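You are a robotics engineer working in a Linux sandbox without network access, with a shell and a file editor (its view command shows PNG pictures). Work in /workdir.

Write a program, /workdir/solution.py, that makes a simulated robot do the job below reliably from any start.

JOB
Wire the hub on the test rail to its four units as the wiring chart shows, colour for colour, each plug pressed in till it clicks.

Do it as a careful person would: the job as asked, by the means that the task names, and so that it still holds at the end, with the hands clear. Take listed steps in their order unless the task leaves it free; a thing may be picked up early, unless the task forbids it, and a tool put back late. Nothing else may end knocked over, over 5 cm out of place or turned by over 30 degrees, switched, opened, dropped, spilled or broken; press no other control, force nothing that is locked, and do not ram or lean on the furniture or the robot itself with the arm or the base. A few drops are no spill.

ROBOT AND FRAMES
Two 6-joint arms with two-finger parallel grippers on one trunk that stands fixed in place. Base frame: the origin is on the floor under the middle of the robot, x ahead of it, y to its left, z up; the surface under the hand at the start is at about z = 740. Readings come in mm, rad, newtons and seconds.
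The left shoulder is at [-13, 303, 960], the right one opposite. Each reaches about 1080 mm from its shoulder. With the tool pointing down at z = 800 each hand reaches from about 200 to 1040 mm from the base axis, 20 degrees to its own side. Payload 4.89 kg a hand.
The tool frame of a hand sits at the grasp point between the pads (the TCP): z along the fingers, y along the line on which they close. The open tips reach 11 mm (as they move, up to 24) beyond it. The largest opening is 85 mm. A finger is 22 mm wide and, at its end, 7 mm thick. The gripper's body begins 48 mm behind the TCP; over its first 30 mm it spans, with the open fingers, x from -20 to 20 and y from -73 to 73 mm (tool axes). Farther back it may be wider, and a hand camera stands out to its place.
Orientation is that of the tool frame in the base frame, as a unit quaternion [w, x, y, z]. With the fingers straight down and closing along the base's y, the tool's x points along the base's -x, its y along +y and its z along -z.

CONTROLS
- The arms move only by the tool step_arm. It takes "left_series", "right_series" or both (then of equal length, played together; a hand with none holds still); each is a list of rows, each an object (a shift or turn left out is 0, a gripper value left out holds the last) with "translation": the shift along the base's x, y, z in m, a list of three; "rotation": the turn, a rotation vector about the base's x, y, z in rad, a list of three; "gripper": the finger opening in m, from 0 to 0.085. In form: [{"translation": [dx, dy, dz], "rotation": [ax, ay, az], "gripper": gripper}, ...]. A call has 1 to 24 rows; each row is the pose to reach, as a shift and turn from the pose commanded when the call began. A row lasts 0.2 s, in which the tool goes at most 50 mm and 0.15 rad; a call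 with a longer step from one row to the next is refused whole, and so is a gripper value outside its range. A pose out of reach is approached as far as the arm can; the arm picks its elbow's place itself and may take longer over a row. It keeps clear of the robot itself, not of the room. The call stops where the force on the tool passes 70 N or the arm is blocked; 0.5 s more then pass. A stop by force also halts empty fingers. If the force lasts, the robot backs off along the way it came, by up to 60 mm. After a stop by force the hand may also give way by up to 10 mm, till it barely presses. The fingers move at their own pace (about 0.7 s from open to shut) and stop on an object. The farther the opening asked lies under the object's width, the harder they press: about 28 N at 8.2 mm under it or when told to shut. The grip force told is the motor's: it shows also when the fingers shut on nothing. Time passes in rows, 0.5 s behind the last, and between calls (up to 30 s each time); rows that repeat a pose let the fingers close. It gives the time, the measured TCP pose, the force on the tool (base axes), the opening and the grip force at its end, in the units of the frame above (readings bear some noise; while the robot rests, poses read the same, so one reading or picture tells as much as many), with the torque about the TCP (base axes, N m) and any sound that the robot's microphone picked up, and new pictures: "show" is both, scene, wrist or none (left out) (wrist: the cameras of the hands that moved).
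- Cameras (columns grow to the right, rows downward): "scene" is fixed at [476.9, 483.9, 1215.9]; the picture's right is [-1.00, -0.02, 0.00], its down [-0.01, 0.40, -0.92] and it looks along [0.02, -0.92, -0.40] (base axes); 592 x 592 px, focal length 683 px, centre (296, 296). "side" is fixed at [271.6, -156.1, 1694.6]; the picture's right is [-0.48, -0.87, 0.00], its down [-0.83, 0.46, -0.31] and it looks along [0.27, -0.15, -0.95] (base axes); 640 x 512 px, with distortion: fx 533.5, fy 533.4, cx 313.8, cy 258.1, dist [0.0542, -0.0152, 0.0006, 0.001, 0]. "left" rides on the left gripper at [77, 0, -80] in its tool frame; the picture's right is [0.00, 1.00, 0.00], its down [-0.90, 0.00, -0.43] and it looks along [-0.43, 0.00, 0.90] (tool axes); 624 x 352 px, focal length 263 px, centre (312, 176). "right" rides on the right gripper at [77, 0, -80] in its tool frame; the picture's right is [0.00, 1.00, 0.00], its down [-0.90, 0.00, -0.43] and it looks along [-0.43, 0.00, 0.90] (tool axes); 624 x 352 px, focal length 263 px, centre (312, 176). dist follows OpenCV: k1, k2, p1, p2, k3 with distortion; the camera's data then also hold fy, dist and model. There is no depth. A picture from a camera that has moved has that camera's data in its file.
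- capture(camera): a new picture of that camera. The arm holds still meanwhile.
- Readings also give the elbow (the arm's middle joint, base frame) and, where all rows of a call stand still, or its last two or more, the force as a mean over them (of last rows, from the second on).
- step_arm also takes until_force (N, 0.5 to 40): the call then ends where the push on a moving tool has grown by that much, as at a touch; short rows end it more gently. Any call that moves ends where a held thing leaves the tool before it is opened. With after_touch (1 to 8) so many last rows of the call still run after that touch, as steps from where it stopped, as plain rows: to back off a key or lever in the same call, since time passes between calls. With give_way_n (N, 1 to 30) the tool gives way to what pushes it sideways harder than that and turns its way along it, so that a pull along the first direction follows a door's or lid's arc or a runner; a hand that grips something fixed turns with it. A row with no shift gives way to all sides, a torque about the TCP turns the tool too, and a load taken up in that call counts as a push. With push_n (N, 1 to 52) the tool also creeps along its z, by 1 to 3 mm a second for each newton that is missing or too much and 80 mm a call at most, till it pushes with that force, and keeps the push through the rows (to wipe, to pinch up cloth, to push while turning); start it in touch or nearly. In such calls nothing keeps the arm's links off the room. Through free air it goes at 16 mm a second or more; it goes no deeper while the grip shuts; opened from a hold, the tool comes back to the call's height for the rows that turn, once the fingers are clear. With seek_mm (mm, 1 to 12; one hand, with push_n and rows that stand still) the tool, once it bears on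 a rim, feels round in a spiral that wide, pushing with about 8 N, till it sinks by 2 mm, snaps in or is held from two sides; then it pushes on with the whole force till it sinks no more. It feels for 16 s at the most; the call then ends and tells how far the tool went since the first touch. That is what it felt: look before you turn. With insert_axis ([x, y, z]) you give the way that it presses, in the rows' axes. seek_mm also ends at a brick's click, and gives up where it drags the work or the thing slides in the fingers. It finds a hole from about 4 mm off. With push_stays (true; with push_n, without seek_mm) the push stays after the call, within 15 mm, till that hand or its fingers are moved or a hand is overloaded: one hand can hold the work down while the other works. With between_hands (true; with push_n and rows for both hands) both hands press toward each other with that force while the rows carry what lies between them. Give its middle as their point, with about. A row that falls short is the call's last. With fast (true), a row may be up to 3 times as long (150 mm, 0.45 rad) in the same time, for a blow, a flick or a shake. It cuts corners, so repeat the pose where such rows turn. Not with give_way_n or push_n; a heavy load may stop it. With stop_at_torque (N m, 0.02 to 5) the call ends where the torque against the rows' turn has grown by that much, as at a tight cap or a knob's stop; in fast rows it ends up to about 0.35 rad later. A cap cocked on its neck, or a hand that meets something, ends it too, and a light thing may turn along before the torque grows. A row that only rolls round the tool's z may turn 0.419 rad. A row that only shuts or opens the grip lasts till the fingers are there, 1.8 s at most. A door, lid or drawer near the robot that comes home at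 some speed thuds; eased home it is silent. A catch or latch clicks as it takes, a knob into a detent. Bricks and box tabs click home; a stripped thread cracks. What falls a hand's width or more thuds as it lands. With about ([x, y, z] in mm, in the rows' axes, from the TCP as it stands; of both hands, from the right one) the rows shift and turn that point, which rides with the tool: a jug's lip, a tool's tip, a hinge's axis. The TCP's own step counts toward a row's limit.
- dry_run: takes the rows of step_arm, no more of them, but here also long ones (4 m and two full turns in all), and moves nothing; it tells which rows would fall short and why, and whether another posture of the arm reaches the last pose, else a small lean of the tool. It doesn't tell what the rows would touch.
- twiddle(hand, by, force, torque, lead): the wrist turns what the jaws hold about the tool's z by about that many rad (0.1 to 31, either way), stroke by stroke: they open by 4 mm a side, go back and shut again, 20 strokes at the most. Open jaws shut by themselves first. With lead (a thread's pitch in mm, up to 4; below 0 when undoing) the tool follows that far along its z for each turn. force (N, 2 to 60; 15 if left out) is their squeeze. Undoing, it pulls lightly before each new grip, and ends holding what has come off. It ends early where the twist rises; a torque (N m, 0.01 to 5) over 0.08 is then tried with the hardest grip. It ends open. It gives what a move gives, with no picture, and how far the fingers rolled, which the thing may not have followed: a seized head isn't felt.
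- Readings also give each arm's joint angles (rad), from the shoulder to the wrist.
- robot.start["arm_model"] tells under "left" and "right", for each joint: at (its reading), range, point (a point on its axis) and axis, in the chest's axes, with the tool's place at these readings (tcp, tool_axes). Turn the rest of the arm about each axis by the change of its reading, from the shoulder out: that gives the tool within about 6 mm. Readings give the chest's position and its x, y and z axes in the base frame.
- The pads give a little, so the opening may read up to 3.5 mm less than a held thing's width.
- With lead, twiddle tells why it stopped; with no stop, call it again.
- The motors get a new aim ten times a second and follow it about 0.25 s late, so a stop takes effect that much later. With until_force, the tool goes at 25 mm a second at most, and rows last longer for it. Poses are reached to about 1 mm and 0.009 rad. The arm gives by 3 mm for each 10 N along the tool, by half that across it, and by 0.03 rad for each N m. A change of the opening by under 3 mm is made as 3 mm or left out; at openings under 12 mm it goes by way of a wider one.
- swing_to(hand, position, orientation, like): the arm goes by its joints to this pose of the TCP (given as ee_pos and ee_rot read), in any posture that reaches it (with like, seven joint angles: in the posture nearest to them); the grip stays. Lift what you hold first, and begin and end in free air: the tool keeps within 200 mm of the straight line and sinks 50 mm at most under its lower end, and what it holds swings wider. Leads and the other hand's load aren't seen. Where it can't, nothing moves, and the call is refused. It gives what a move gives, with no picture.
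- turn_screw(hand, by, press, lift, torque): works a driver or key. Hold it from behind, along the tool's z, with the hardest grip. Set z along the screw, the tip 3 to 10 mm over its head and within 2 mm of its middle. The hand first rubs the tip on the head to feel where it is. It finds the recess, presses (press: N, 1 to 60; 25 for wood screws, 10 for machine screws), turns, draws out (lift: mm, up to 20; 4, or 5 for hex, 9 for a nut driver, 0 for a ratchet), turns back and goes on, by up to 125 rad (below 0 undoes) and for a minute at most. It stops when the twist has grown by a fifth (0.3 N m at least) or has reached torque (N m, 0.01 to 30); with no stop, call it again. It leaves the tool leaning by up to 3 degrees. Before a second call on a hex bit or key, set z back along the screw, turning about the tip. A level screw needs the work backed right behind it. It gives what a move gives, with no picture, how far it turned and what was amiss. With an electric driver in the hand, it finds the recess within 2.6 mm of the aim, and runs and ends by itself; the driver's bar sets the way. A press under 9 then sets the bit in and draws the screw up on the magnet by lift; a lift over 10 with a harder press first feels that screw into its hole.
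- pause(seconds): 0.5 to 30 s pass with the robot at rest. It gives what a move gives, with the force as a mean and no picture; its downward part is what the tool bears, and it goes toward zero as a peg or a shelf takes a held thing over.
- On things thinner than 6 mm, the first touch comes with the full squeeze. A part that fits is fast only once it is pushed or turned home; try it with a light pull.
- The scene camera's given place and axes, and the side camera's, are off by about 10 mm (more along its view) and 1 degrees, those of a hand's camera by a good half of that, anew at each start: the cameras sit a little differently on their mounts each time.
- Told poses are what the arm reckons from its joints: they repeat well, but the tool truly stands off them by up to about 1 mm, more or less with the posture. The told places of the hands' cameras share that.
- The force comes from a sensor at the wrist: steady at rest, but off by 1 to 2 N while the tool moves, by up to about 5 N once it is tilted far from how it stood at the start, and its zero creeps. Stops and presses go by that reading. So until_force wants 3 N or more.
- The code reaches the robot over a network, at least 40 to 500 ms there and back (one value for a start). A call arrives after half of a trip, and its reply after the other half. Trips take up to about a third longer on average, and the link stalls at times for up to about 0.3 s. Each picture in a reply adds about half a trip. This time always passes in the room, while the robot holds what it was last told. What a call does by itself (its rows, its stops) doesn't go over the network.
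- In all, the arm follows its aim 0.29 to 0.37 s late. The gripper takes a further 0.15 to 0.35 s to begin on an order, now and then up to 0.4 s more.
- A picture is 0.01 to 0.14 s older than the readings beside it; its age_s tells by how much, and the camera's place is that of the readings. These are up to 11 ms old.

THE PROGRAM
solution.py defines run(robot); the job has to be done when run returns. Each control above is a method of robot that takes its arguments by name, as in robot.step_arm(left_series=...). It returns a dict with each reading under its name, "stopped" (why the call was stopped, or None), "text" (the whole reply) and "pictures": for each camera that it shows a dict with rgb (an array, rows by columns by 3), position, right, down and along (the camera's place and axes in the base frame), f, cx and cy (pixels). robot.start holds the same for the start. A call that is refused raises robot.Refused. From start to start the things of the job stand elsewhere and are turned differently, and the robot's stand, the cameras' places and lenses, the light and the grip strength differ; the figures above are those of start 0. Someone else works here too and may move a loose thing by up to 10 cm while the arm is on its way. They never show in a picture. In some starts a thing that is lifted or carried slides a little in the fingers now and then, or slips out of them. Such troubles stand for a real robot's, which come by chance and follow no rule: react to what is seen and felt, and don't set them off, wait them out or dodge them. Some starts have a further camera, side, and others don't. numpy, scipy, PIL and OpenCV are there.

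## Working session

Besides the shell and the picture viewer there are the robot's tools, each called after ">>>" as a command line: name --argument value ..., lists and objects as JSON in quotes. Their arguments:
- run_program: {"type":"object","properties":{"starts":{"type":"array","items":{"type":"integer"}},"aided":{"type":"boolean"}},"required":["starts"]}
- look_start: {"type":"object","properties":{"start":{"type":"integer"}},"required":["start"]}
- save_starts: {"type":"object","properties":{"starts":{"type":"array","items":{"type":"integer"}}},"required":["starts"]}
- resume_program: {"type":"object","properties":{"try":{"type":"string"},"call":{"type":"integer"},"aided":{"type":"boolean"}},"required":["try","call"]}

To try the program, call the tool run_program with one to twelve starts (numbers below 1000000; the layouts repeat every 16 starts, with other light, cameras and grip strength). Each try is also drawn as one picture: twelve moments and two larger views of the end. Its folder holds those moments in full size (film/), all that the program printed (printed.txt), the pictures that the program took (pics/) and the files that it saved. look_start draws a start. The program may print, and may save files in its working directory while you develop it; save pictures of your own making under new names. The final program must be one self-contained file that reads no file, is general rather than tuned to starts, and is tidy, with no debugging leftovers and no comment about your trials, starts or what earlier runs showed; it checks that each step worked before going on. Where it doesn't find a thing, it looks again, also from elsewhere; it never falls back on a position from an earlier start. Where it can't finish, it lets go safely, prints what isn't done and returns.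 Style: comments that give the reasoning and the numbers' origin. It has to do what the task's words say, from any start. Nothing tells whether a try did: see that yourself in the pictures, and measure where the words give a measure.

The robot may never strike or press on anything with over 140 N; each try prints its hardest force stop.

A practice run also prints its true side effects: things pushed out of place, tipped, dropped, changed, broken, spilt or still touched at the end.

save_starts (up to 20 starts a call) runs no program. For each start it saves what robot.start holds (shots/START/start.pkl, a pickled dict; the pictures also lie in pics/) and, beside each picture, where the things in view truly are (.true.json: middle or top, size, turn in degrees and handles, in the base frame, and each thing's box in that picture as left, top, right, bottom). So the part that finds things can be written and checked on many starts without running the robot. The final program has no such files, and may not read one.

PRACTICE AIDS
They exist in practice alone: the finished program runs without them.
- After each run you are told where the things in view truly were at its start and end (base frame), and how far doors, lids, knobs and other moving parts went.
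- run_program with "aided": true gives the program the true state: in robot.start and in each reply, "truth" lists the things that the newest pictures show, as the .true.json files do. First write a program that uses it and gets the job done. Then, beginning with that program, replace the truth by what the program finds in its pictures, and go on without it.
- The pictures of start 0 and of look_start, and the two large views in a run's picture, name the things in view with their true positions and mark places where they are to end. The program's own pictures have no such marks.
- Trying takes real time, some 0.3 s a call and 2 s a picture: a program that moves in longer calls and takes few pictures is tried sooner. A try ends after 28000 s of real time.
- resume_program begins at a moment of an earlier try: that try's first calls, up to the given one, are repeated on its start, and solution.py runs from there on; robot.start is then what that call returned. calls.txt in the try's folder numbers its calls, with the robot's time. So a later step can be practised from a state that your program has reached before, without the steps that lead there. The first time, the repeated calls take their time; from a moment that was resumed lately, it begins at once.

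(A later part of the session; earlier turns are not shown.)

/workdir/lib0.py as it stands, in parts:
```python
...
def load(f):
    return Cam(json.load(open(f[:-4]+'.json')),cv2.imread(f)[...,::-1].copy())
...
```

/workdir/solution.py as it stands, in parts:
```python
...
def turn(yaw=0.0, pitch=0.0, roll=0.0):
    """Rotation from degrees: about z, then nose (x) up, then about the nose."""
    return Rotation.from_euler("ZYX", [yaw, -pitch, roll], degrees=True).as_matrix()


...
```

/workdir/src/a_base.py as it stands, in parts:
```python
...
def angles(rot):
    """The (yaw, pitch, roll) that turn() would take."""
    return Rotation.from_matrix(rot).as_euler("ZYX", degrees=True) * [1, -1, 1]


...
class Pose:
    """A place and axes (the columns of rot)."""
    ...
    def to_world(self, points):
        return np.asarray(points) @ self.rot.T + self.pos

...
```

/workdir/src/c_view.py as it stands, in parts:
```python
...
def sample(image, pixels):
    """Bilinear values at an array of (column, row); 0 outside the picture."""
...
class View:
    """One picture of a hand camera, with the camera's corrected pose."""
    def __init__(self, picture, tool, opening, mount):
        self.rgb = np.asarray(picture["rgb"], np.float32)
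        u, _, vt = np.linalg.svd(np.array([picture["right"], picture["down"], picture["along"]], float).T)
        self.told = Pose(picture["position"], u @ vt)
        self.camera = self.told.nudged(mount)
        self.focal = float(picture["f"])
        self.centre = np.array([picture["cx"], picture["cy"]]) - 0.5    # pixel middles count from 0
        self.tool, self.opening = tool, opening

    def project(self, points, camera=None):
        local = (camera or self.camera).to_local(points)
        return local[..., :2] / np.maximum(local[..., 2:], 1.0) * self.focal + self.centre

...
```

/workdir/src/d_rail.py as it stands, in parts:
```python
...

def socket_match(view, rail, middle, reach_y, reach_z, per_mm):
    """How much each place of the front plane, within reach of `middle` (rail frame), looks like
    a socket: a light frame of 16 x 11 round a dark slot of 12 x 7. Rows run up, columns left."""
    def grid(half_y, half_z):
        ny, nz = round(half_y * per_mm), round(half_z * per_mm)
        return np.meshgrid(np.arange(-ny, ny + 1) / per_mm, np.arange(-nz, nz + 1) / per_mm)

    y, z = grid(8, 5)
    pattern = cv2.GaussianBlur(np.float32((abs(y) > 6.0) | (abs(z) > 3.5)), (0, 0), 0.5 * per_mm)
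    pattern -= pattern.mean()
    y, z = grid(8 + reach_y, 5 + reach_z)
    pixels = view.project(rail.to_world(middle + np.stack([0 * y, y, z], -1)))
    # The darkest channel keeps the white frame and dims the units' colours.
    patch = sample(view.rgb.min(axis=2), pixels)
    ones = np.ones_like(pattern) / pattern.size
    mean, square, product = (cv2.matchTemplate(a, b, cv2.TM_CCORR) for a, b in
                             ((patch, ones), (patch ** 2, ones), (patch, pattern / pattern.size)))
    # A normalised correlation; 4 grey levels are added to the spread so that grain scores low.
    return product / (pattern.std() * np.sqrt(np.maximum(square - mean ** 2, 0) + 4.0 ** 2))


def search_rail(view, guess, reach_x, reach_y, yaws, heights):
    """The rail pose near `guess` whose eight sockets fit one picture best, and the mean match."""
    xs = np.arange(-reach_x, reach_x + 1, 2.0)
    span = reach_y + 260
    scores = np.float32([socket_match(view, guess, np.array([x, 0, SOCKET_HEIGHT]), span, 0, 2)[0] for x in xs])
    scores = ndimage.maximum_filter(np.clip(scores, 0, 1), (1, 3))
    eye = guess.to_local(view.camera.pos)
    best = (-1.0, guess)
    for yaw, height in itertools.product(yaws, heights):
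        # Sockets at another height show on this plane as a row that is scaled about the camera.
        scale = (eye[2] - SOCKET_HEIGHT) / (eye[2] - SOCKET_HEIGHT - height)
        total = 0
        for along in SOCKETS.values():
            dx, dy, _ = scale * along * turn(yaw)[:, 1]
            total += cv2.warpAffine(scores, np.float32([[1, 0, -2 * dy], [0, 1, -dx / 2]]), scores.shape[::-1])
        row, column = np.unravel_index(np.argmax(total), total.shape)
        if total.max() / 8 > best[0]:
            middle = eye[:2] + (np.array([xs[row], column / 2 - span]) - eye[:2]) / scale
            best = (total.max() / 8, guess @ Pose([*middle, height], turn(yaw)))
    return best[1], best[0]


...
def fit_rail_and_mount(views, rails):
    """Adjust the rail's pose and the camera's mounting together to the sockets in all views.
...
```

View /workdir/v/a.png

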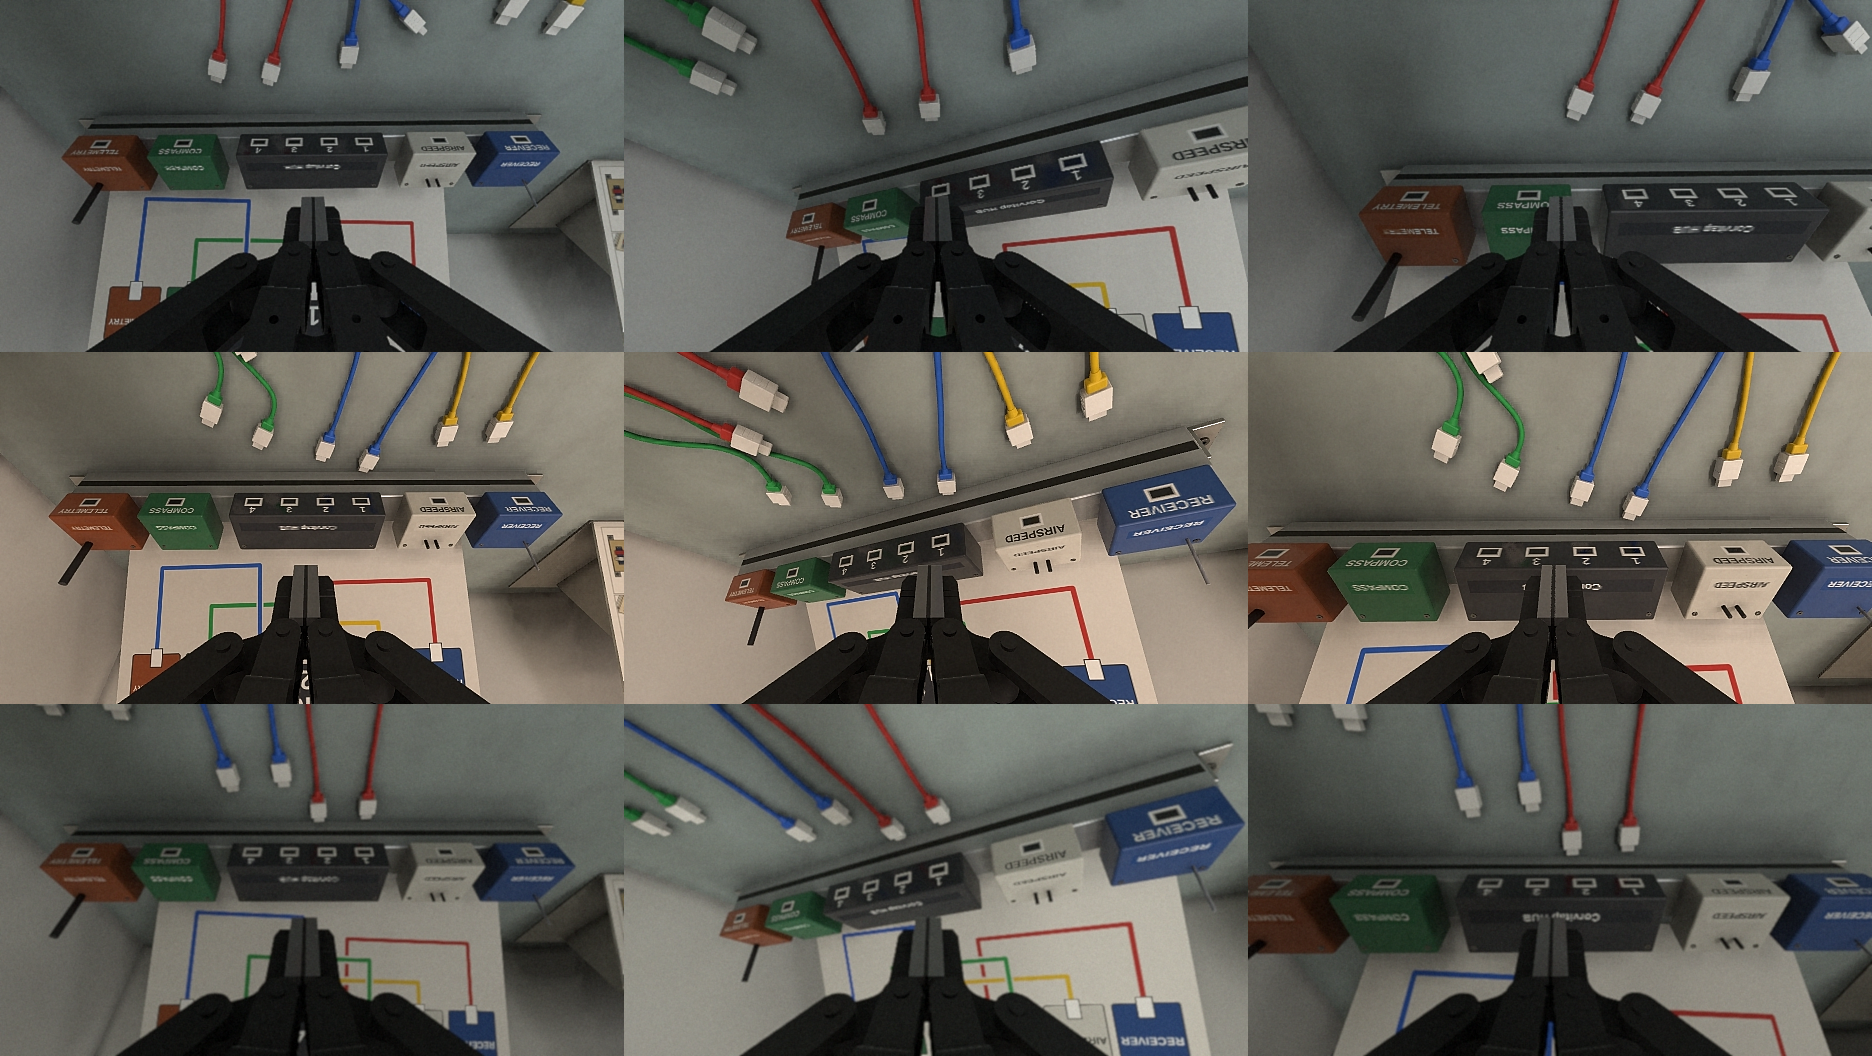

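```bash
cd /workdir; python3 - <<'EOF'
import re
s=open('src/d_rail.py').read()
a=s.index("    y, z = grid(8, 5)");b=s.index("def search_rail")
s=s[:a]+'''    y, z = grid(8, 5)
    pattern = cv2.GaussianBlur(np.float32((abs(y) > 6.0) | (abs(z) > 3.5)), (0, 0), 0.5 * per_mm)
    y, z = grid(8 + reach_y, 5 + reach_z)
    pixels = view.project(rail.to_world(middle + np.stack([0 * y, y, z], -1)))
    # The darkest channel keeps the white frame and dims the units' colours.
    patch = sample(view.darkest, pixels)
    # The rail's black groove fits the frame's level bars too, so the upright bars must also fit.
    band = slice(3 * per_mm, -3 * per_mm)
    return correlate(patch, pattern) * np.clip(correlate(patch[band], pattern[band]) / 0.6, 0, 1)


'''+s[b:]
s=s.replace('''def socket_match(''','''def correlate(patch, pattern):
    """Normalised correlation; 4 grey levels are added to the spread so that grain scores low."""
    pattern = pattern - pattern.mean()
    ones = np.ones_like(pattern) / pattern.size
    mean, square, product = (cv2.matchTemplate(a, b, cv2.TM_CCORR) for a, b in
                             ((patch, ones), (patch ** 2, ones), (patch, pattern / pattern.size)))
    return product / (pattern.std() * np.sqrt(np.maximum(square - mean ** 2, 0) + 4.0 ** 2))


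def socket_match(''')
open('src/d_rail.py','w').write(s)
s=open('src/c_view.py').read()
s=s.replace("        u, _, vt =","        self.darkest = self.rgb.min(axis=2)\n        u, _, vt =")
open('src/c_view.py','w').write(s)
EOF
cat src/a_base.py src/b_hand.py src/c_view.py src/d_rail.py src/collect.py > solution.py
cat > t3.py <<'EOF'
import solution as S,pickle,numpy as np,time
np.set_printoptions(suppress=True,precision=3,linewidth=200)
for st in (6,11,15,19,25,28):
    log=pickle.load(open(f'runs/010_start{st}/out.pkl','rb'))[0]
    vs=[S.View(r['pictures']['right'],None,0,np.zeros(6)) for r in log[:7]]
    t=time.time()
    rail,s=S.search_rail(vs[0],S.Pose([740,-270,740],np.eye(3)),130,130,np.arange(-12,13,1.),np.arange(-24,25,4.))
    print(st,rail.pos,S.angles(rail.rot)[0],round(s,2),round(time.time()-t,1),end=' ')
    rails=[rail]
    for v in vs[1:]:
        r, s = S.search_rail(v, rail, 30, 30, np.arange(-3, 3.1, .5), np.arange(-12, 13, 2.));rails.append(r);print(round(s,2),end=' ')
    rail,m,n,miss=S.fit_rail_and_mount(vs,rails)
    print('\n   ',rail.pos,S.angles(rail.rot)[0].round(2),m,n,round(miss,2))
    pickle.dump((log,rail.pos,rail.rot,m),open(f'runs/010_start{st}/out2.pkl','wb'))
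EOF
python3 t3.py
python3 -c "
import pickle,numpy as np,cv2
rows=[]
for s,ii in ((11,(7,10,13)),(28,(8,9,14)),(25,(9,11,15))):
    log=pickle.load(open(f'runs/010_start{s}/out.pkl','rb'))[0]
    rows.append(np.hstack([log[i]['pictures']['right']['rgb'] for i in ii]))
cv2.imwrite('v/a.png',np.vstack(rows)[...,::-1])
"
```

```text
6 [ 693.244 -254.472  728.   ] 0.0 0.38 2.2 0.63 0.49 0.65 0.34 0.46 0.4 
    [ 687.364 -269.076  740.226] -0.09 [ -0.006   6.458 -12.911   0.001   0.001   0.009] 44 0.23
11 [ 686.052 -274.382  744.   ] 0.0 0.67 2.0 0.69 0.55 0.65 0.54 0.64 0.69 
    [ 687.971 -269.387  740.725] 0.06 [2.47  1.027 4.408 0.007 0.008 0.001] 50 0.15
15 [ 692.  -274.5  740. ] 0.0 0.5 1.5 0.66 0.48 0.67 0.42 0.75 0.45 
    [ 687.02  -270.657  739.863] 0.01 [ 1.994 -0.931 -5.991  0.005  0.007  0.004] 52 0.1
19 [ 790.109 -273.075  736.   ] 0.0 0.65 1.5 0.7 0.49 0.68 0.45 0.68 0.54 
    [ 785.799 -268.865  739.36 ] -0.01 [ 2.29  -0.016 -6.701  0.001  0.003 -0.005] 52 0.12
25 [ 789.642 -276.827  744.   ] 0.0 0.71 1.7 0.65 0.51 0.77 0.53 0.67 0.43 
    [ 787.475 -269.793  740.282] -0.02 [ 8.861 -2.041  0.865  0.005 -0.004  0.003] 52 0.09
28 [ 732.829 -266.42   736.   ] 0.0 0.65 1.7 0.72 0.55 0.74 0.58 0.6 0.7 
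    [ 736.868 -269.549  740.756] 0.04 [-3.742  4.271 -1.877 -0.007  0.002  0.002] 52 0.09
```

View /workdir/v/a.png

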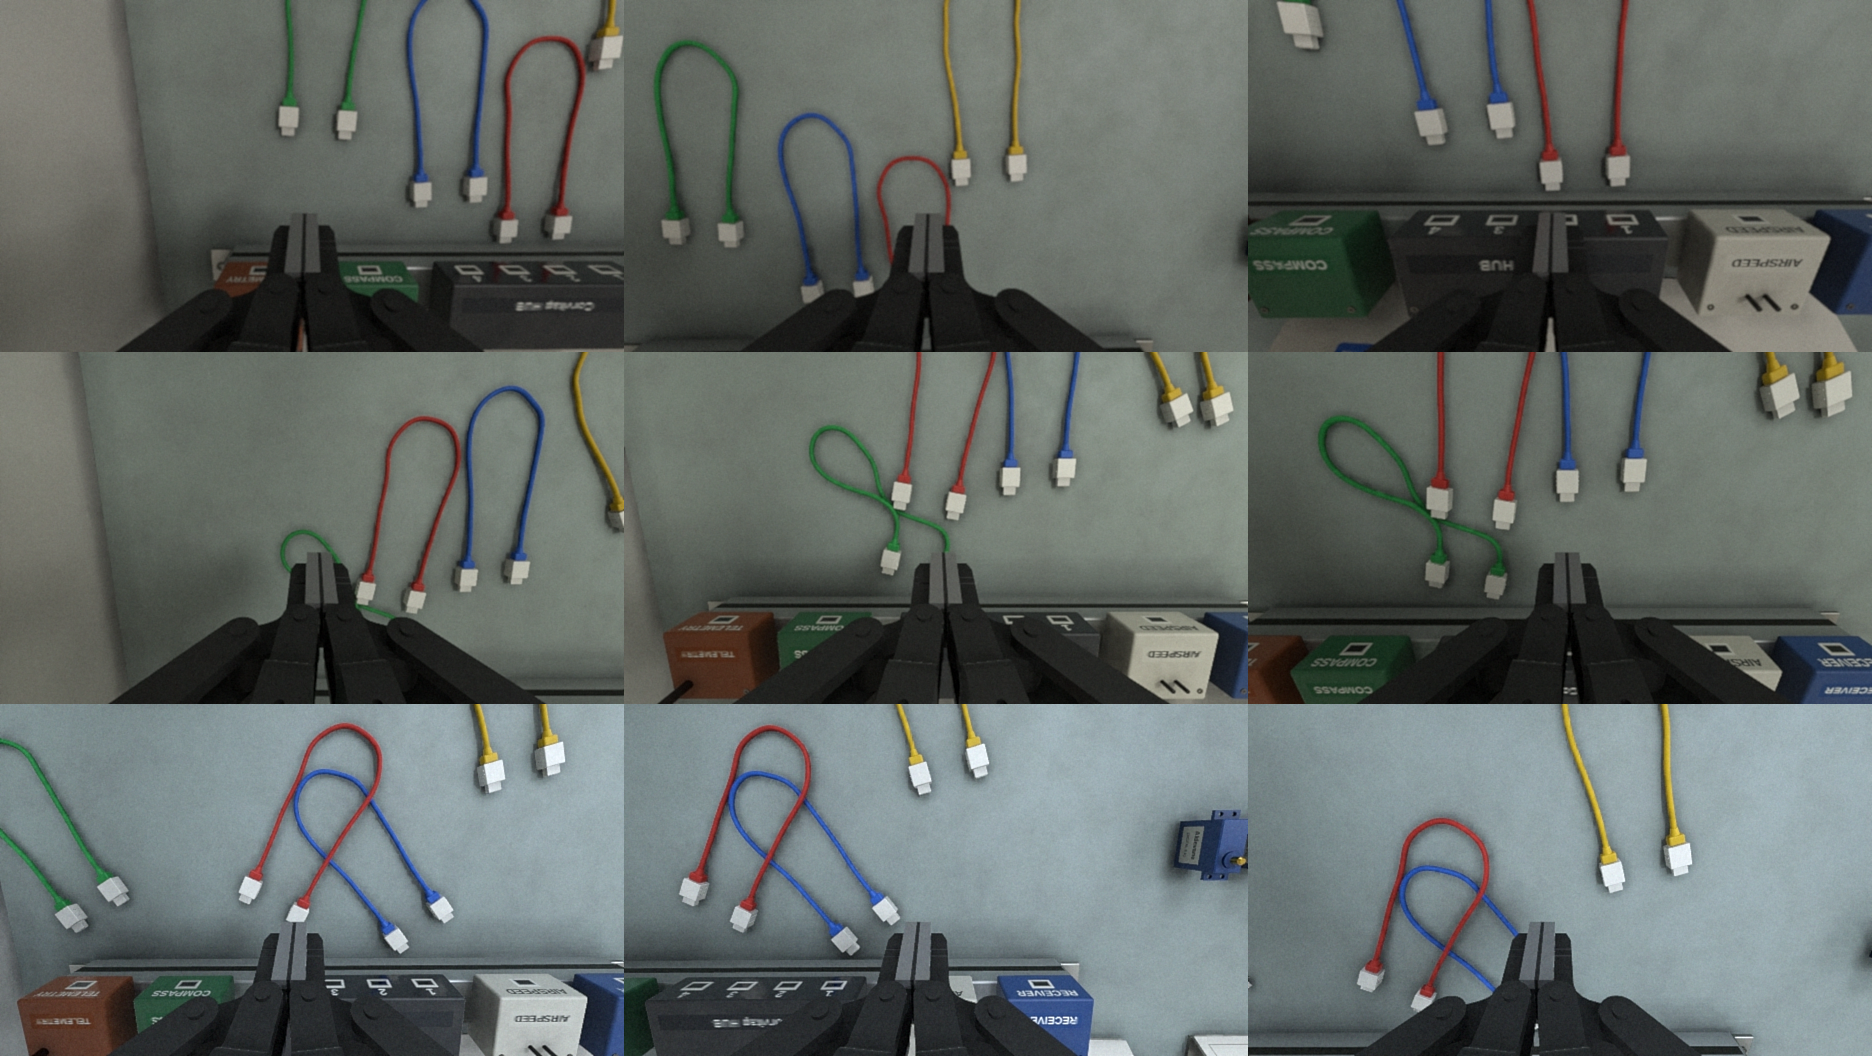

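```bash
cd /workdir; cat > t4.py <<'EOF'
import solution as S,pickle,numpy as np,cv2
np.set_printoptions(suppress=True,precision=2,linewidth=200)
for st in (11,19,25,28):
    log,rp,rr,m=pickle.load(open(f'runs/010_start{st}/out2.pkl','rb'))
    out={}
    for r in log[7:13]:
        v=S.View(r['pictures']['right'],None,0,m)
        tab=np.median(v.rgb[20:150,200:450].reshape(-1,3),0)
        for t in r['truth']:
            if 'lead plug' not in t['name']:continue
            P=S.Pose(t['centre'],S.turn(t['yaw']+90))
            for nm,q in ((t['name'][:3],[-11.5,0,2]),(t['name'][:3]+'c',[-24,0,0]),('w',[0,0,5])):
                uv=v.project(P.to_world(q))
                if 10<uv[0]<614 and 10<uv[1]<200: out.setdefault(nm,[]).append(S.sample(v.rgb,uv)/tab)
    print(st,{k:np.median(x,0).round(2).tolist() for k,x in sorted(out.items())})
EOF
python3 t4.py 2>&1 | sed 's/00000[0-9]*//g; s/9999[0-9]*/9/g'
```

```text
11 {'blu': [0.349, 0.61, 1.23], 'bluc': [0.319, 0.519, 1.07], 'gre': [0.34, 0.93, 0.49], 'grec': [0.349, 0.85, 0.46], 'redc': [0.8, 0.2, 0.18], 'w': [1.57, 1.45, 1.47], 'yel': [1.45, 1.139, 0.409], 'yelc': [1.1, 0.839, 0.27]}
19 {'bluc': [0.14, 0.25, 0.49], 'gre': [0.349, 0.889, 0.49], 'grec': [0.33, 0.81, 0.449], 'red': [1.09, 0.4, 0.379], 'redc': [0.949, 0.3, 0.28], 'w': [1.58, 1.47, 1.48], 'yel': [1.409, 1.12, 0.469], 'yelc': [1.24, 0.97, 0.3]}
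25 {'blu': [0.4, 0.61, 1.21], 'bluc': [0.349, 0.579, 1.12], 'gre': [0.3, 0.779, 0.43], 'grec': [0.36, 0.829, 0.46], 'red': [1.169, 0.37, 0.349], 'redc': [1.029, 0.319, 0.289], 'w': [1.559, 1.46, 1.46], 'yel': [1.44, 1.129, 0.4], 'yelc': [1.259, 0.98, 0.3]}
28 {'blu': [0.55, 0.759, 1.39], 'bluc': [0.31, 0.519, 1.049], 'gre': [0.37, 0.939, 0.509], 'grec': [0.27, 0.689, 0.37], 'red': [1.289, 0.439, 0.419], 'redc': [1.039, 0.31, 0.3], 'w': [1.669, 1.57, 1.559], 'yel': [1.49, 1.179, 0.46], 'yelc': [1.159, 0.89, 0.25]}
```

```bash
cd /workdir && ls && ls src runs && cat src/a_base.py src/b_hand.py src/c_view.py
```

```text
common.py
e0.npy
lib0.py
pics
runs
shots
solution.py
src
start0
t1.py
t2.py
t3.py
t4.py
v
runs:
002_start0
003_start0
004_start0
005_start0
006_start0
007_start0
008_start0
010_start11
010_start15
010_start19
010_start25
010_start28
010_start6

src:
a_base.py
b_hand.py
c_view.py
collect.py
d_rail.py
import itertools

import cv2
import numpy as np
from scipy import ndimage
from scipy.optimize import least_squares
from scipy.spatial import cKDTree
from scipy.spatial.transform import Rotation

# ---------------------------------------------------------------------------------------------
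# The things of the job. Lengths are in mm, measured in calibrated hand-camera pictures.
# ---------------------------------------------------------------------------------------------

# Where each socket sits along the rail, from the hub's middle, positive to the robot's left.
SOCKETS = {"RECEIVER": 205.0, "AIRSPEED": 125.0, "HUB 1": 51.0, "HUB 2": 17.0,
           "HUB 3": -17.0, "HUB 4": -51.0, "COMPASS": -125.0, "TELEMETRY": -205.0}
COLOURS = ("red", "yellow", "green", "blue")
SOCKET_HEIGHT = 54.2        # a socket's middle above the bench
BENCH_GUESS = 740.0         # given with the task; the calibration measures it anew

UP = np.array([0.0, 0.0, 1.0])
TOOL_DOWN = np.diag([-1.0, 1.0, -1.0])      # fingers down, closing along y, camera behind


def turn(yaw=0.0, pitch=0.0, roll=0.0):
    """Rotation from degrees: about z, then nose (x) up, then about the nose."""
    return Rotation.from_euler("ZYX", [yaw, -pitch, roll], degrees=True).as_matrix()


def angles(rot):
    """The (yaw, pitch, roll) that turn() would take."""
    return Rotation.from_matrix(rot).as_euler("ZYX", degrees=True) * [1, -1, 1]


def spin(vector):
    return Rotation.from_rotvec(vector).as_matrix()


class Pose:
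    """A place and axes (the columns of rot)."""

    def __init__(self, pos, rot):
        self.pos, self.rot = np.array(pos, float), np.array(rot, float)

    def __matmul__(self, other):
        return Pose(self.to_world(other.pos), self.rot @ other.rot)

    def inverse(self):
        return Pose(-self.pos @ self.rot, self.rot.T)

    def to_world(self, points):
        return np.asarray(points) @ self.rot.T + self.pos

    def to_local(self, points):
        return (np.asarray(points) - self.pos) @ self.rot

    def shifted(self, by):
        return Pose(self.pos + by, self.rot)

    def nudged(self, step):
        """Moved by step[:3] and turned by step[3:], both in its own axes."""
        return self @ Pose(step[:3], spin(step[3:]))


# ---------------------------------------------------------------------------------------------
# Moving a hand
# ---------------------------------------------------------------------------------------------

class Hand:
    """One arm, driven to absolute poses. step_arm counts from the commanded pose, so that is
    kept here, apart from the measured one."""

    def __init__(self, robot, side):
        self.robot, self.side = robot, side
        self.reply = robot.start
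        self.aim = self.pose
        self.mount = np.zeros(6)    # how the camera truly sits, against its told place

    @property
    def pose(self):
        w, x, y, z = self.reply[self.side + "_ee_rot"]
        return Pose(self.reply[self.side + "_ee_pos"], Rotation.from_quat([x, y, z, w]).as_matrix())

    @property
    def width(self):
        return self.reply[self.side + "_grip_width"]

    @property
    def force(self):
        return np.array(self.reply.get(self.side + "_mean force") or self.reply[self.side + "_ft_force"])

    @property
    def clicked(self):
        return any(word in str(self.reply.get("heard")) for word in ("snap", "click"))

    def move(self, *targets, step=40.0, grip=None, rest=1, show="none", **options):
        """Go straight through the targets, by `step` mm a row at most, and rest for some rows.
        Returns False if the robot stopped on the way."""
        path, last = [], self.aim
        for target in targets:
            shift = target.pos - last.pos
            swing = Rotation.from_matrix(target.rot @ last.rot.T).as_rotvec()
            count = int(max(1, np.ceil(np.linalg.norm(shift) / step), np.ceil(np.linalg.norm(swing) / 0.13)))
            path += [Pose(last.pos + shift * k / count, spin(swing * k / count) @ last.rot)
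                     for k in range(1, count + 1)]
            last = target
        path += [last] * rest
        while path:
            part, path = path[:24], path[24:]
            rows = [{"translation": ((p.pos - self.aim.pos) / 1000).tolist(),
                     "rotation": Rotation.from_matrix(p.rot @ self.aim.rot.T).as_rotvec().tolist()}
                    for p in part]
            if grip is not None:
                rows[0]["gripper"] = grip / 1000
            self.reply = self.robot.step_arm(**{self.side + "_series": rows},
                                             show="none" if path else show, **options)
            if self.reply["stopped"]:
                self.aim = self.pose
                return False
            self.aim = part[-1]
        return True

    def look(self, *targets, **options):
        """Go through the targets and take a picture, once the arm (0.37 s late) has settled."""
        self.move(*targets, rest=2, show="wrist", **options)
        if self.side not in self.reply["pictures"]:
            self.move(rest=2, show="wrist")
        return View(self.reply["pictures"][self.side], self.pose, self.width, self.mount)


# ---------------------------------------------------------------------------------------------
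# Pictures
# ---------------------------------------------------------------------------------------------

def sample(image, pixels):
    """Bilinear values at an array of (column, row); 0 outside the picture."""
    flat = np.asarray(pixels, np.float32).reshape(-1, 2)
    count = len(flat)
    grid = np.zeros((count // 1024 + 1) * 1024 * 2, np.float32)    # remap takes no longer rows
    grid[:2 * count] = flat.ravel()
    values = cv2.remap(image, grid.reshape(-1, 1024, 2), None, cv2.INTER_LINEAR)
    return values.reshape((-1,) + image.shape[2:])[:count].reshape(np.shape(pixels)[:-1] + image.shape[2:])


class View:
    """One picture of a hand camera, with the camera's corrected pose."""

    def __init__(self, picture, tool, opening, mount):
        self.rgb = np.asarray(picture["rgb"], np.float32)
        self.darkest = self.rgb.min(axis=2)
        u, _, vt = np.linalg.svd(np.array([picture["right"], picture["down"], picture["along"]], float).T)
        self.told = Pose(picture["position"], u @ vt)
        self.camera = self.told.nudged(mount)
        self.focal = float(picture["f"])
        self.centre = np.array([picture["cx"], picture["cy"]]) - 0.5    # pixel middles count from 0
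        self.tool, self.opening = tool, opening

    def project(self, points, camera=None):
        local = (camera or self.camera).to_local(points)
        return local[..., :2] / np.maximum(local[..., 2:], 1.0) * self.focal + self.centre

    def rays(self, pixels):
        flat = (np.asarray(pixels, float) - self.centre) / self.focal
        return np.concatenate([flat, np.ones_like(flat[..., :1])], -1) @ self.camera.rot.T

    def on_level(self, pixels, height):
        """Where the pixels' rays meet a level plane."""
        rays = self.rays(pixels)
        return self.camera.pos + rays * (height - self.camera.pos[2]) / np.minimum(rays[..., 2:], -1e-3)
```

```bash
cd /workdir && cat src/d_rail.py src/collect.py
```

```text
# ---------------------------------------------------------------------------------------------
# The rail. Its frame lies on the bench under the hub's middle, in the plane of the sockets:
# x points into the sockets, y to the left along the rail, z up.
# ---------------------------------------------------------------------------------------------

def socket_point(name):
    return np.array([0.0, SOCKETS[name], SOCKET_HEIGHT])


def correlate(patch, pattern):
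    """Normalised correlation; 4 grey levels are added to the spread so that grain scores low."""
    pattern = pattern - pattern.mean()
    ones = np.ones_like(pattern) / pattern.size
    mean, square, product = (cv2.matchTemplate(a, b, cv2.TM_CCORR) for a, b in
                             ((patch, ones), (patch ** 2, ones), (patch, pattern / pattern.size)))
    return product / (pattern.std() * np.sqrt(np.maximum(square - mean ** 2, 0) + 4.0 ** 2))


def socket_match(view, rail, middle, reach_y, reach_z, per_mm):
    """How much each place of the front plane, within reach of `middle` (rail frame), looks like
    a socket: a light frame of 16 x 11 round a dark slot of 12 x 7. Rows run up, columns left."""
    def grid(half_y, half_z):
        ny, nz = round(half_y * per_mm), round(half_z * per_mm)
        return np.meshgrid(np.arange(-ny, ny + 1) / per_mm, np.arange(-nz, nz + 1) / per_mm)

    y, z = grid(8, 5)
    pattern = cv2.GaussianBlur(np.float32((abs(y) > 6.0) | (abs(z) > 3.5)), (0, 0), 0.5 * per_mm)
    y, z = grid(8 + reach_y, 5 + reach_z)
    pixels = view.project(rail.to_world(middle + np.stack([0 * y, y, z], -1)))
    # The darkest channel keeps the white frame and dims the units' colours.
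    patch = sample(view.darkest, pixels)
    # The rail's black groove fits the frame's level bars too, so the upright bars must also fit.
    band = slice(3 * per_mm, -3 * per_mm)
    return correlate(patch, pattern) * np.clip(correlate(patch[band], pattern[band]) / 0.6, 0, 1)


def search_rail(view, guess, reach_x, reach_y, yaws, heights):
    """The rail pose near `guess` whose eight sockets fit one picture best, and the mean match."""
    xs = np.arange(-reach_x, reach_x + 1, 2.0)
    span = reach_y + 260
    scores = np.float32([socket_match(view, guess, np.array([x, 0, SOCKET_HEIGHT]), span, 0, 2)[0] for x in xs])
    scores = ndimage.maximum_filter(np.clip(scores, 0, 1), (1, 3))
    eye = guess.to_local(view.camera.pos)
    best = (-1.0, guess)
    for yaw, height in itertools.product(yaws, heights):
        # Sockets at another height show on this plane as a row that is scaled about the camera.
        scale = (eye[2] - SOCKET_HEIGHT) / (eye[2] - SOCKET_HEIGHT - height)
        total = 0
        for along in SOCKETS.values():
            dx, dy, _ = scale * along * turn(yaw)[:, 1]
            total += cv2.warpAffine(scores, np.float32([[1, 0, -2 * dy], [0, 1, -dx / 2]]), scores.shape[::-1])
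        row, column = np.unravel_index(np.argmax(total), total.shape)
        if total.max() / 8 > best[0]:
            middle = eye[:2] + (np.array([xs[row], column / 2 - span]) - eye[:2]) / scale
            best = (total.max() / 8, guess @ Pose([*middle, height], turn(yaw)))
    return best[1], best[0]


def spot_socket(view, rail, name, reach):
    """A socket's middle as this picture shows it (rail frame), or None if it isn't plain."""
    per_mm = 4
    match = socket_match(view, rail, socket_point(name), reach, reach, per_mm)
    row, column = np.unravel_index(np.argmax(match), match.shape)
    if match.max() < 0.65 or not (0 < row < match.shape[0] - 1 and 0 < column < match.shape[1] - 1):
        return None

    def peak(a, b, c):
        return 0.5 * (a - c) / (a - 2 * b + c - 1e-9)

    dy = column + peak(*match[row, column - 1:column + 2])
    dz = row + peak(*match[row - 1:row + 2, column])
    return socket_point(name) + [0, dy / per_mm - reach, dz / per_mm - reach]


def fit_rail_and_mount(views, rails):
    """Adjust the rail's pose and the camera's mounting together to the sockets in all views.
    `rails` holds a rough rail pose for each view. Returns rail, mount, sightings, miss in px."""
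    rail, unknowns = rails[-1], np.zeros(10)

    def moved(x):
        return rail @ Pose(x[6:9], turn(x[9]))

    for reach in (4, 2):
        seen = []
        for view, rough in zip(views, rails):
            spots = {name: spot_socket(view, rough, name, reach) for name in SOCKETS}
            seen += [(view, socket_point(name), view.project(rough.to_world(spot)))
                     for name, spot in spots.items() if spot is not None]

        def misses(x):
            cameras = {view: view.told.nudged(x[:6]) for view in views}
            pose = moved(x)
            pixels = [view.project(pose.to_world(point), cameras[view]) - pixel for view, point, pixel in seen]
            # The mounting is stated to be off by about 6 mm and 0.01 rad; a sighting by 0.3 px.
            return np.concatenate(pixels + [0.3 * x[:3] / 6, 0.3 * x[3:6] / 0.01])

        fit = least_squares(misses, unknowns, loss="soft_l1", f_scale=0.4, x_scale=[1, 1, 1, .01, .01, .01, 1, 1, 1, 1])
        unknowns = fit.x
        for view in views:
            view.camera = view.told.nudged(unknowns[:6])
        rails = [moved(unknowns)] * len(views)
    return moved(unknowns), unknowns[:6], len(seen), float(np.median(abs(fit.fun)))

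import pickle, time
def tool_for(rail, cam_xyz, yaw=0, pitch=0, roll=0):
    rot = rail.rot @ turn(yaw, pitch, roll) @ TOOL_DOWN
    return Pose(rail.to_world(cam_xyz) - rot @ [77, 0, -80], rot)
def run(robot):
    L, H = Hand(robot, "left"), Hand(robot, "right")
    L.move(Pose([420, 330, 1120], TOOL_DOWN))
    log=[]
    def look(*a,**k):
        v=H.look(*a,**k); log.append(H.reply); return v
    guess = Pose([740, -270, 740], np.eye(3))
    v = look(Pose([620, -270, 930], turn(0, 25) @ TOOL_DOWN), grip=0)
    t=time.process_time()
    rail, score = search_rail(v, guess, 130, 130, np.arange(-12, 13, 1.), np.arange(-24, 25, 3.))
    print('first', rail.pos.round(1), angles(rail.rot)[0].round(1), round(score, 2), time.process_time()-t)
    views, rails = [v], [rail]
    for c, a in [((-170, 130, 165), (-25, 35, 0)), ((-150, 90, 200), (15, 20, 0)), ((-190, 0, 150), (0, 42, 0)), ((-150, -90, 200), (-15, 20, 0)), ((-170, -130, 165), (25, 35, 0)), ((-105, 0, 210), (0, 8, 0))]:
        v = look(tool_for(rail, c, *a))
        r, s = search_rail(v, rail, 30, 30, np.arange(-3, 3.1, .5), np.arange(-12, 13, 2.))
        print(round(s, 2), r.pos.round(1), end=' ')
        views.append(v); rails.append(r)
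    rail, H.mount, n, miss = fit_rail_and_mount(views, rails)
    print('\nRAIL', rail.pos.round(2), angles(rail.rot)[0].round(2), H.mount.round(3), n, round(miss, 2))
    for c in [(-110, -190, 235), (-200, -120, 235), (-110, -40, 235), (-200, 40, 235), (-110, 120, 235), (-200, 190, 235)]:
        v=look(tool_for(rail, c, 0, -15))
    for t in v and [t for t in robot.start.get('truth', []) if 'lead plug' in t['name']][::3]:
        c = rail.to_local(t['centre'])
        for dy in (-45, 45):
            look(tool_for(rail, (c[0] - 60, c[1] + dy, 190), 0, -5))
    pickle.dump((log, rail.pos, rail.rot, H.mount), open('out.pkl', 'wb'))
```

```bash
cd /workdir && ls runs/010_start11 runs/010_start11/pics | head -50; python -c "
import pickle
log,p,r,m=pickle.load(open('runs/010_start11/out2.pkl','rb'))
print(len(log), p, m)
print(log[8].keys())
for t in log[8]['truth']: print(t)
"
```

```text
runs/010_start11:
calls.txt
film
film.png
out.pkl
out2.pkl
pics
printed.txt
solution.py

runs/010_start11/pics:
000_left.json
000_left.png
000_right.json
000_right.png
000_scene.json
000_scene.png
000_side.json
000_side.png
002_right.json
002_right.png
004_right.json
004_right.png
006_right.json
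006_right.png
007_right.json
007_right.png
009_right.json
009_right.png
010_right.json
010_right.png
012_right.json
012_right.png
013_right.json
013_right.png
015_right.json
015_right.png
016_right.json
016_right.png
017_right.json
017_right.png
019_right.json
019_right.png
020_right.json
020_right.png
021_right.json
021_right.png
023_right.json
023_right.png
024_right.json
19 [ 687.97095914 -269.38716064  740.72505365] [2.46972119e+00 1.02744112e+00 4.40795288e+00 7.08964757e-03
 7.96112604e-03 6.54117599e-04]
dict_keys(['stopped', 'text', 'time_s', 'left_ee_pos', 'left_ee_rot', 'left_ft_force', 'left_mean force', 'left_torque', 'left_grip_width', 'left_gripper_force', 'left_joint angles', 'left_elbow', 'right_ee_pos', 'right_ee_rot', 'right_ft_force', 'right_mean force', 'right_torque', 'right_grip_width', 'right_gripper_force', 'right_joint angles', 'right_elbow', "right joints allow a turn about the tool's z of", 'the right forearm leant on something, up to 8 N', 'chest position', 'chest axes', 'stops so far', 'truth', 'pictures'])
{'name': 'red signal lead', 'centre': [579.0, -243.0, 743.0], 'corners': [[521.0, -227.0, 742.0], [524.0, -268.0, 742.0], [656.0, -261.0, 745.0], [653.0, -213.0, 745.0]], 'top_z': 745.0}
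{'name': 'red lead plug', 'centre': [670.0, -212.0, 745.0], 'size': [15.0, 10.0, 30.0], 'yaw': -86.0, 'tilt': 90, 'foot_top_z': [740.0, 750.0]}
{'name': 'red lead plug', 'centre': [674.0, -260.0, 745.0], 'size': [15.0, 10.0, 30.0], 'yaw': -86.0, 'tilt': 90, 'foot_top_z': [740.0, 750.0]}
{'name': 'yellow signal lead', 'centre': [428.0, -187.0, 743.0], 'corners': [[368.0, -170.0, 742.0], [370.0, -208.0, 742.0], [505.0, -205.0, 745.0], [501.0, -158.0, 745.0]], 'top_z': 745.0}
{'name': 'yellow lead plug', 'centre': [519.0, -156.0, 745.0], 'size': [15.0, 10.0, 30.0], 'yaw': -85.0, 'tilt': 90, 'foot_top_z': [740.0, 750.0]}
{'name': 'yellow lead plug', 'centre': [523.0, -204.0, 745.0], 'size': [15.0, 10.0, 30.0], 'yaw': -85.0, 'tilt': 90, 'foot_top_z': [740.0, 750.0]}
{'name': 'green signal lead', 'centre': [485.0, -426.0, 743.0], 'corners': [[426.0, -438.0, 742.0], [558.0, -455.0, 745.0], [561.0, -407.0, 745.0], [442.0, -395.0, 742.0]], 'top_z': 745.0}
{'name': 'green lead plug', 'centre': [579.0, -409.0, 745.0], 'size': [15.0, 10.0, 30.0], 'yaw': -94.0, 'tilt': 90, 'foot_top_z': [740.0, 750.0]}
{'name': 'green lead plug', 'centre': [576.0, -457.0, 745.0], 'size': [15.0, 10.0, 30.0], 'yaw': -94.0, 'tilt': 90, 'foot_top_z': [740.0, 750.0]}
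{'name': 'blue signal lead', 'centre': [544.0, -326.0, 743.0], 'corners': [[484.0, -316.0, 742.0], [489.0, -352.0, 742.0], [622.0, -343.0, 745.0], [617.0, -295.0, 745.0]], 'top_z': 745.0}
{'name': 'blue lead plug', 'centre': [635.0, -293.0, 745.0], 'size': [15.0, 10.0, 30.0], 'yaw': -85.0, 'tilt': 90, 'foot_top_z': [740.0, 750.0]}
{'name': 'blue lead plug', 'centre': [640.0, -341.0, 745.0], 'size': [15.0, 10.0, 30.0], 'yaw': -85.0, 'tilt': 90, 'foot_top_z': [740.0, 750.0]}
{'name': 'wiring chart', 'centre': [862.0, -242.0, 873.0], 'size': [420.0, 193.0, 265.0], 'yaw': -95.0, 'tilt': 0, 'foot_top_z': [740.0, 1005.0]}
{'name': 'servo arm', 'centre': [487.0, 289.0, 759.0], 'size': [12.0, 36.0, 10.0], 'yaw': -90.0, 'tilt': 0, 'foot_top_z': [754.0, 764.0]}
{'name': 'thumb nut', 'centre': [487.0, 235.0, 764.0], 'size': [25.0, 25.0, 20.0], 'yaw': -90.0, 'tilt': 0, 'foot_top_z': [754.0, 774.0]}
{'name': 'clamp bar', 'centre': [487.0, 385.0, 746.0], 'size': [86.0, 13.0, 13.0], 'yaw': -90.0, 'tilt': 0, 'foot_top_z': [740.0, 753.0]}
```

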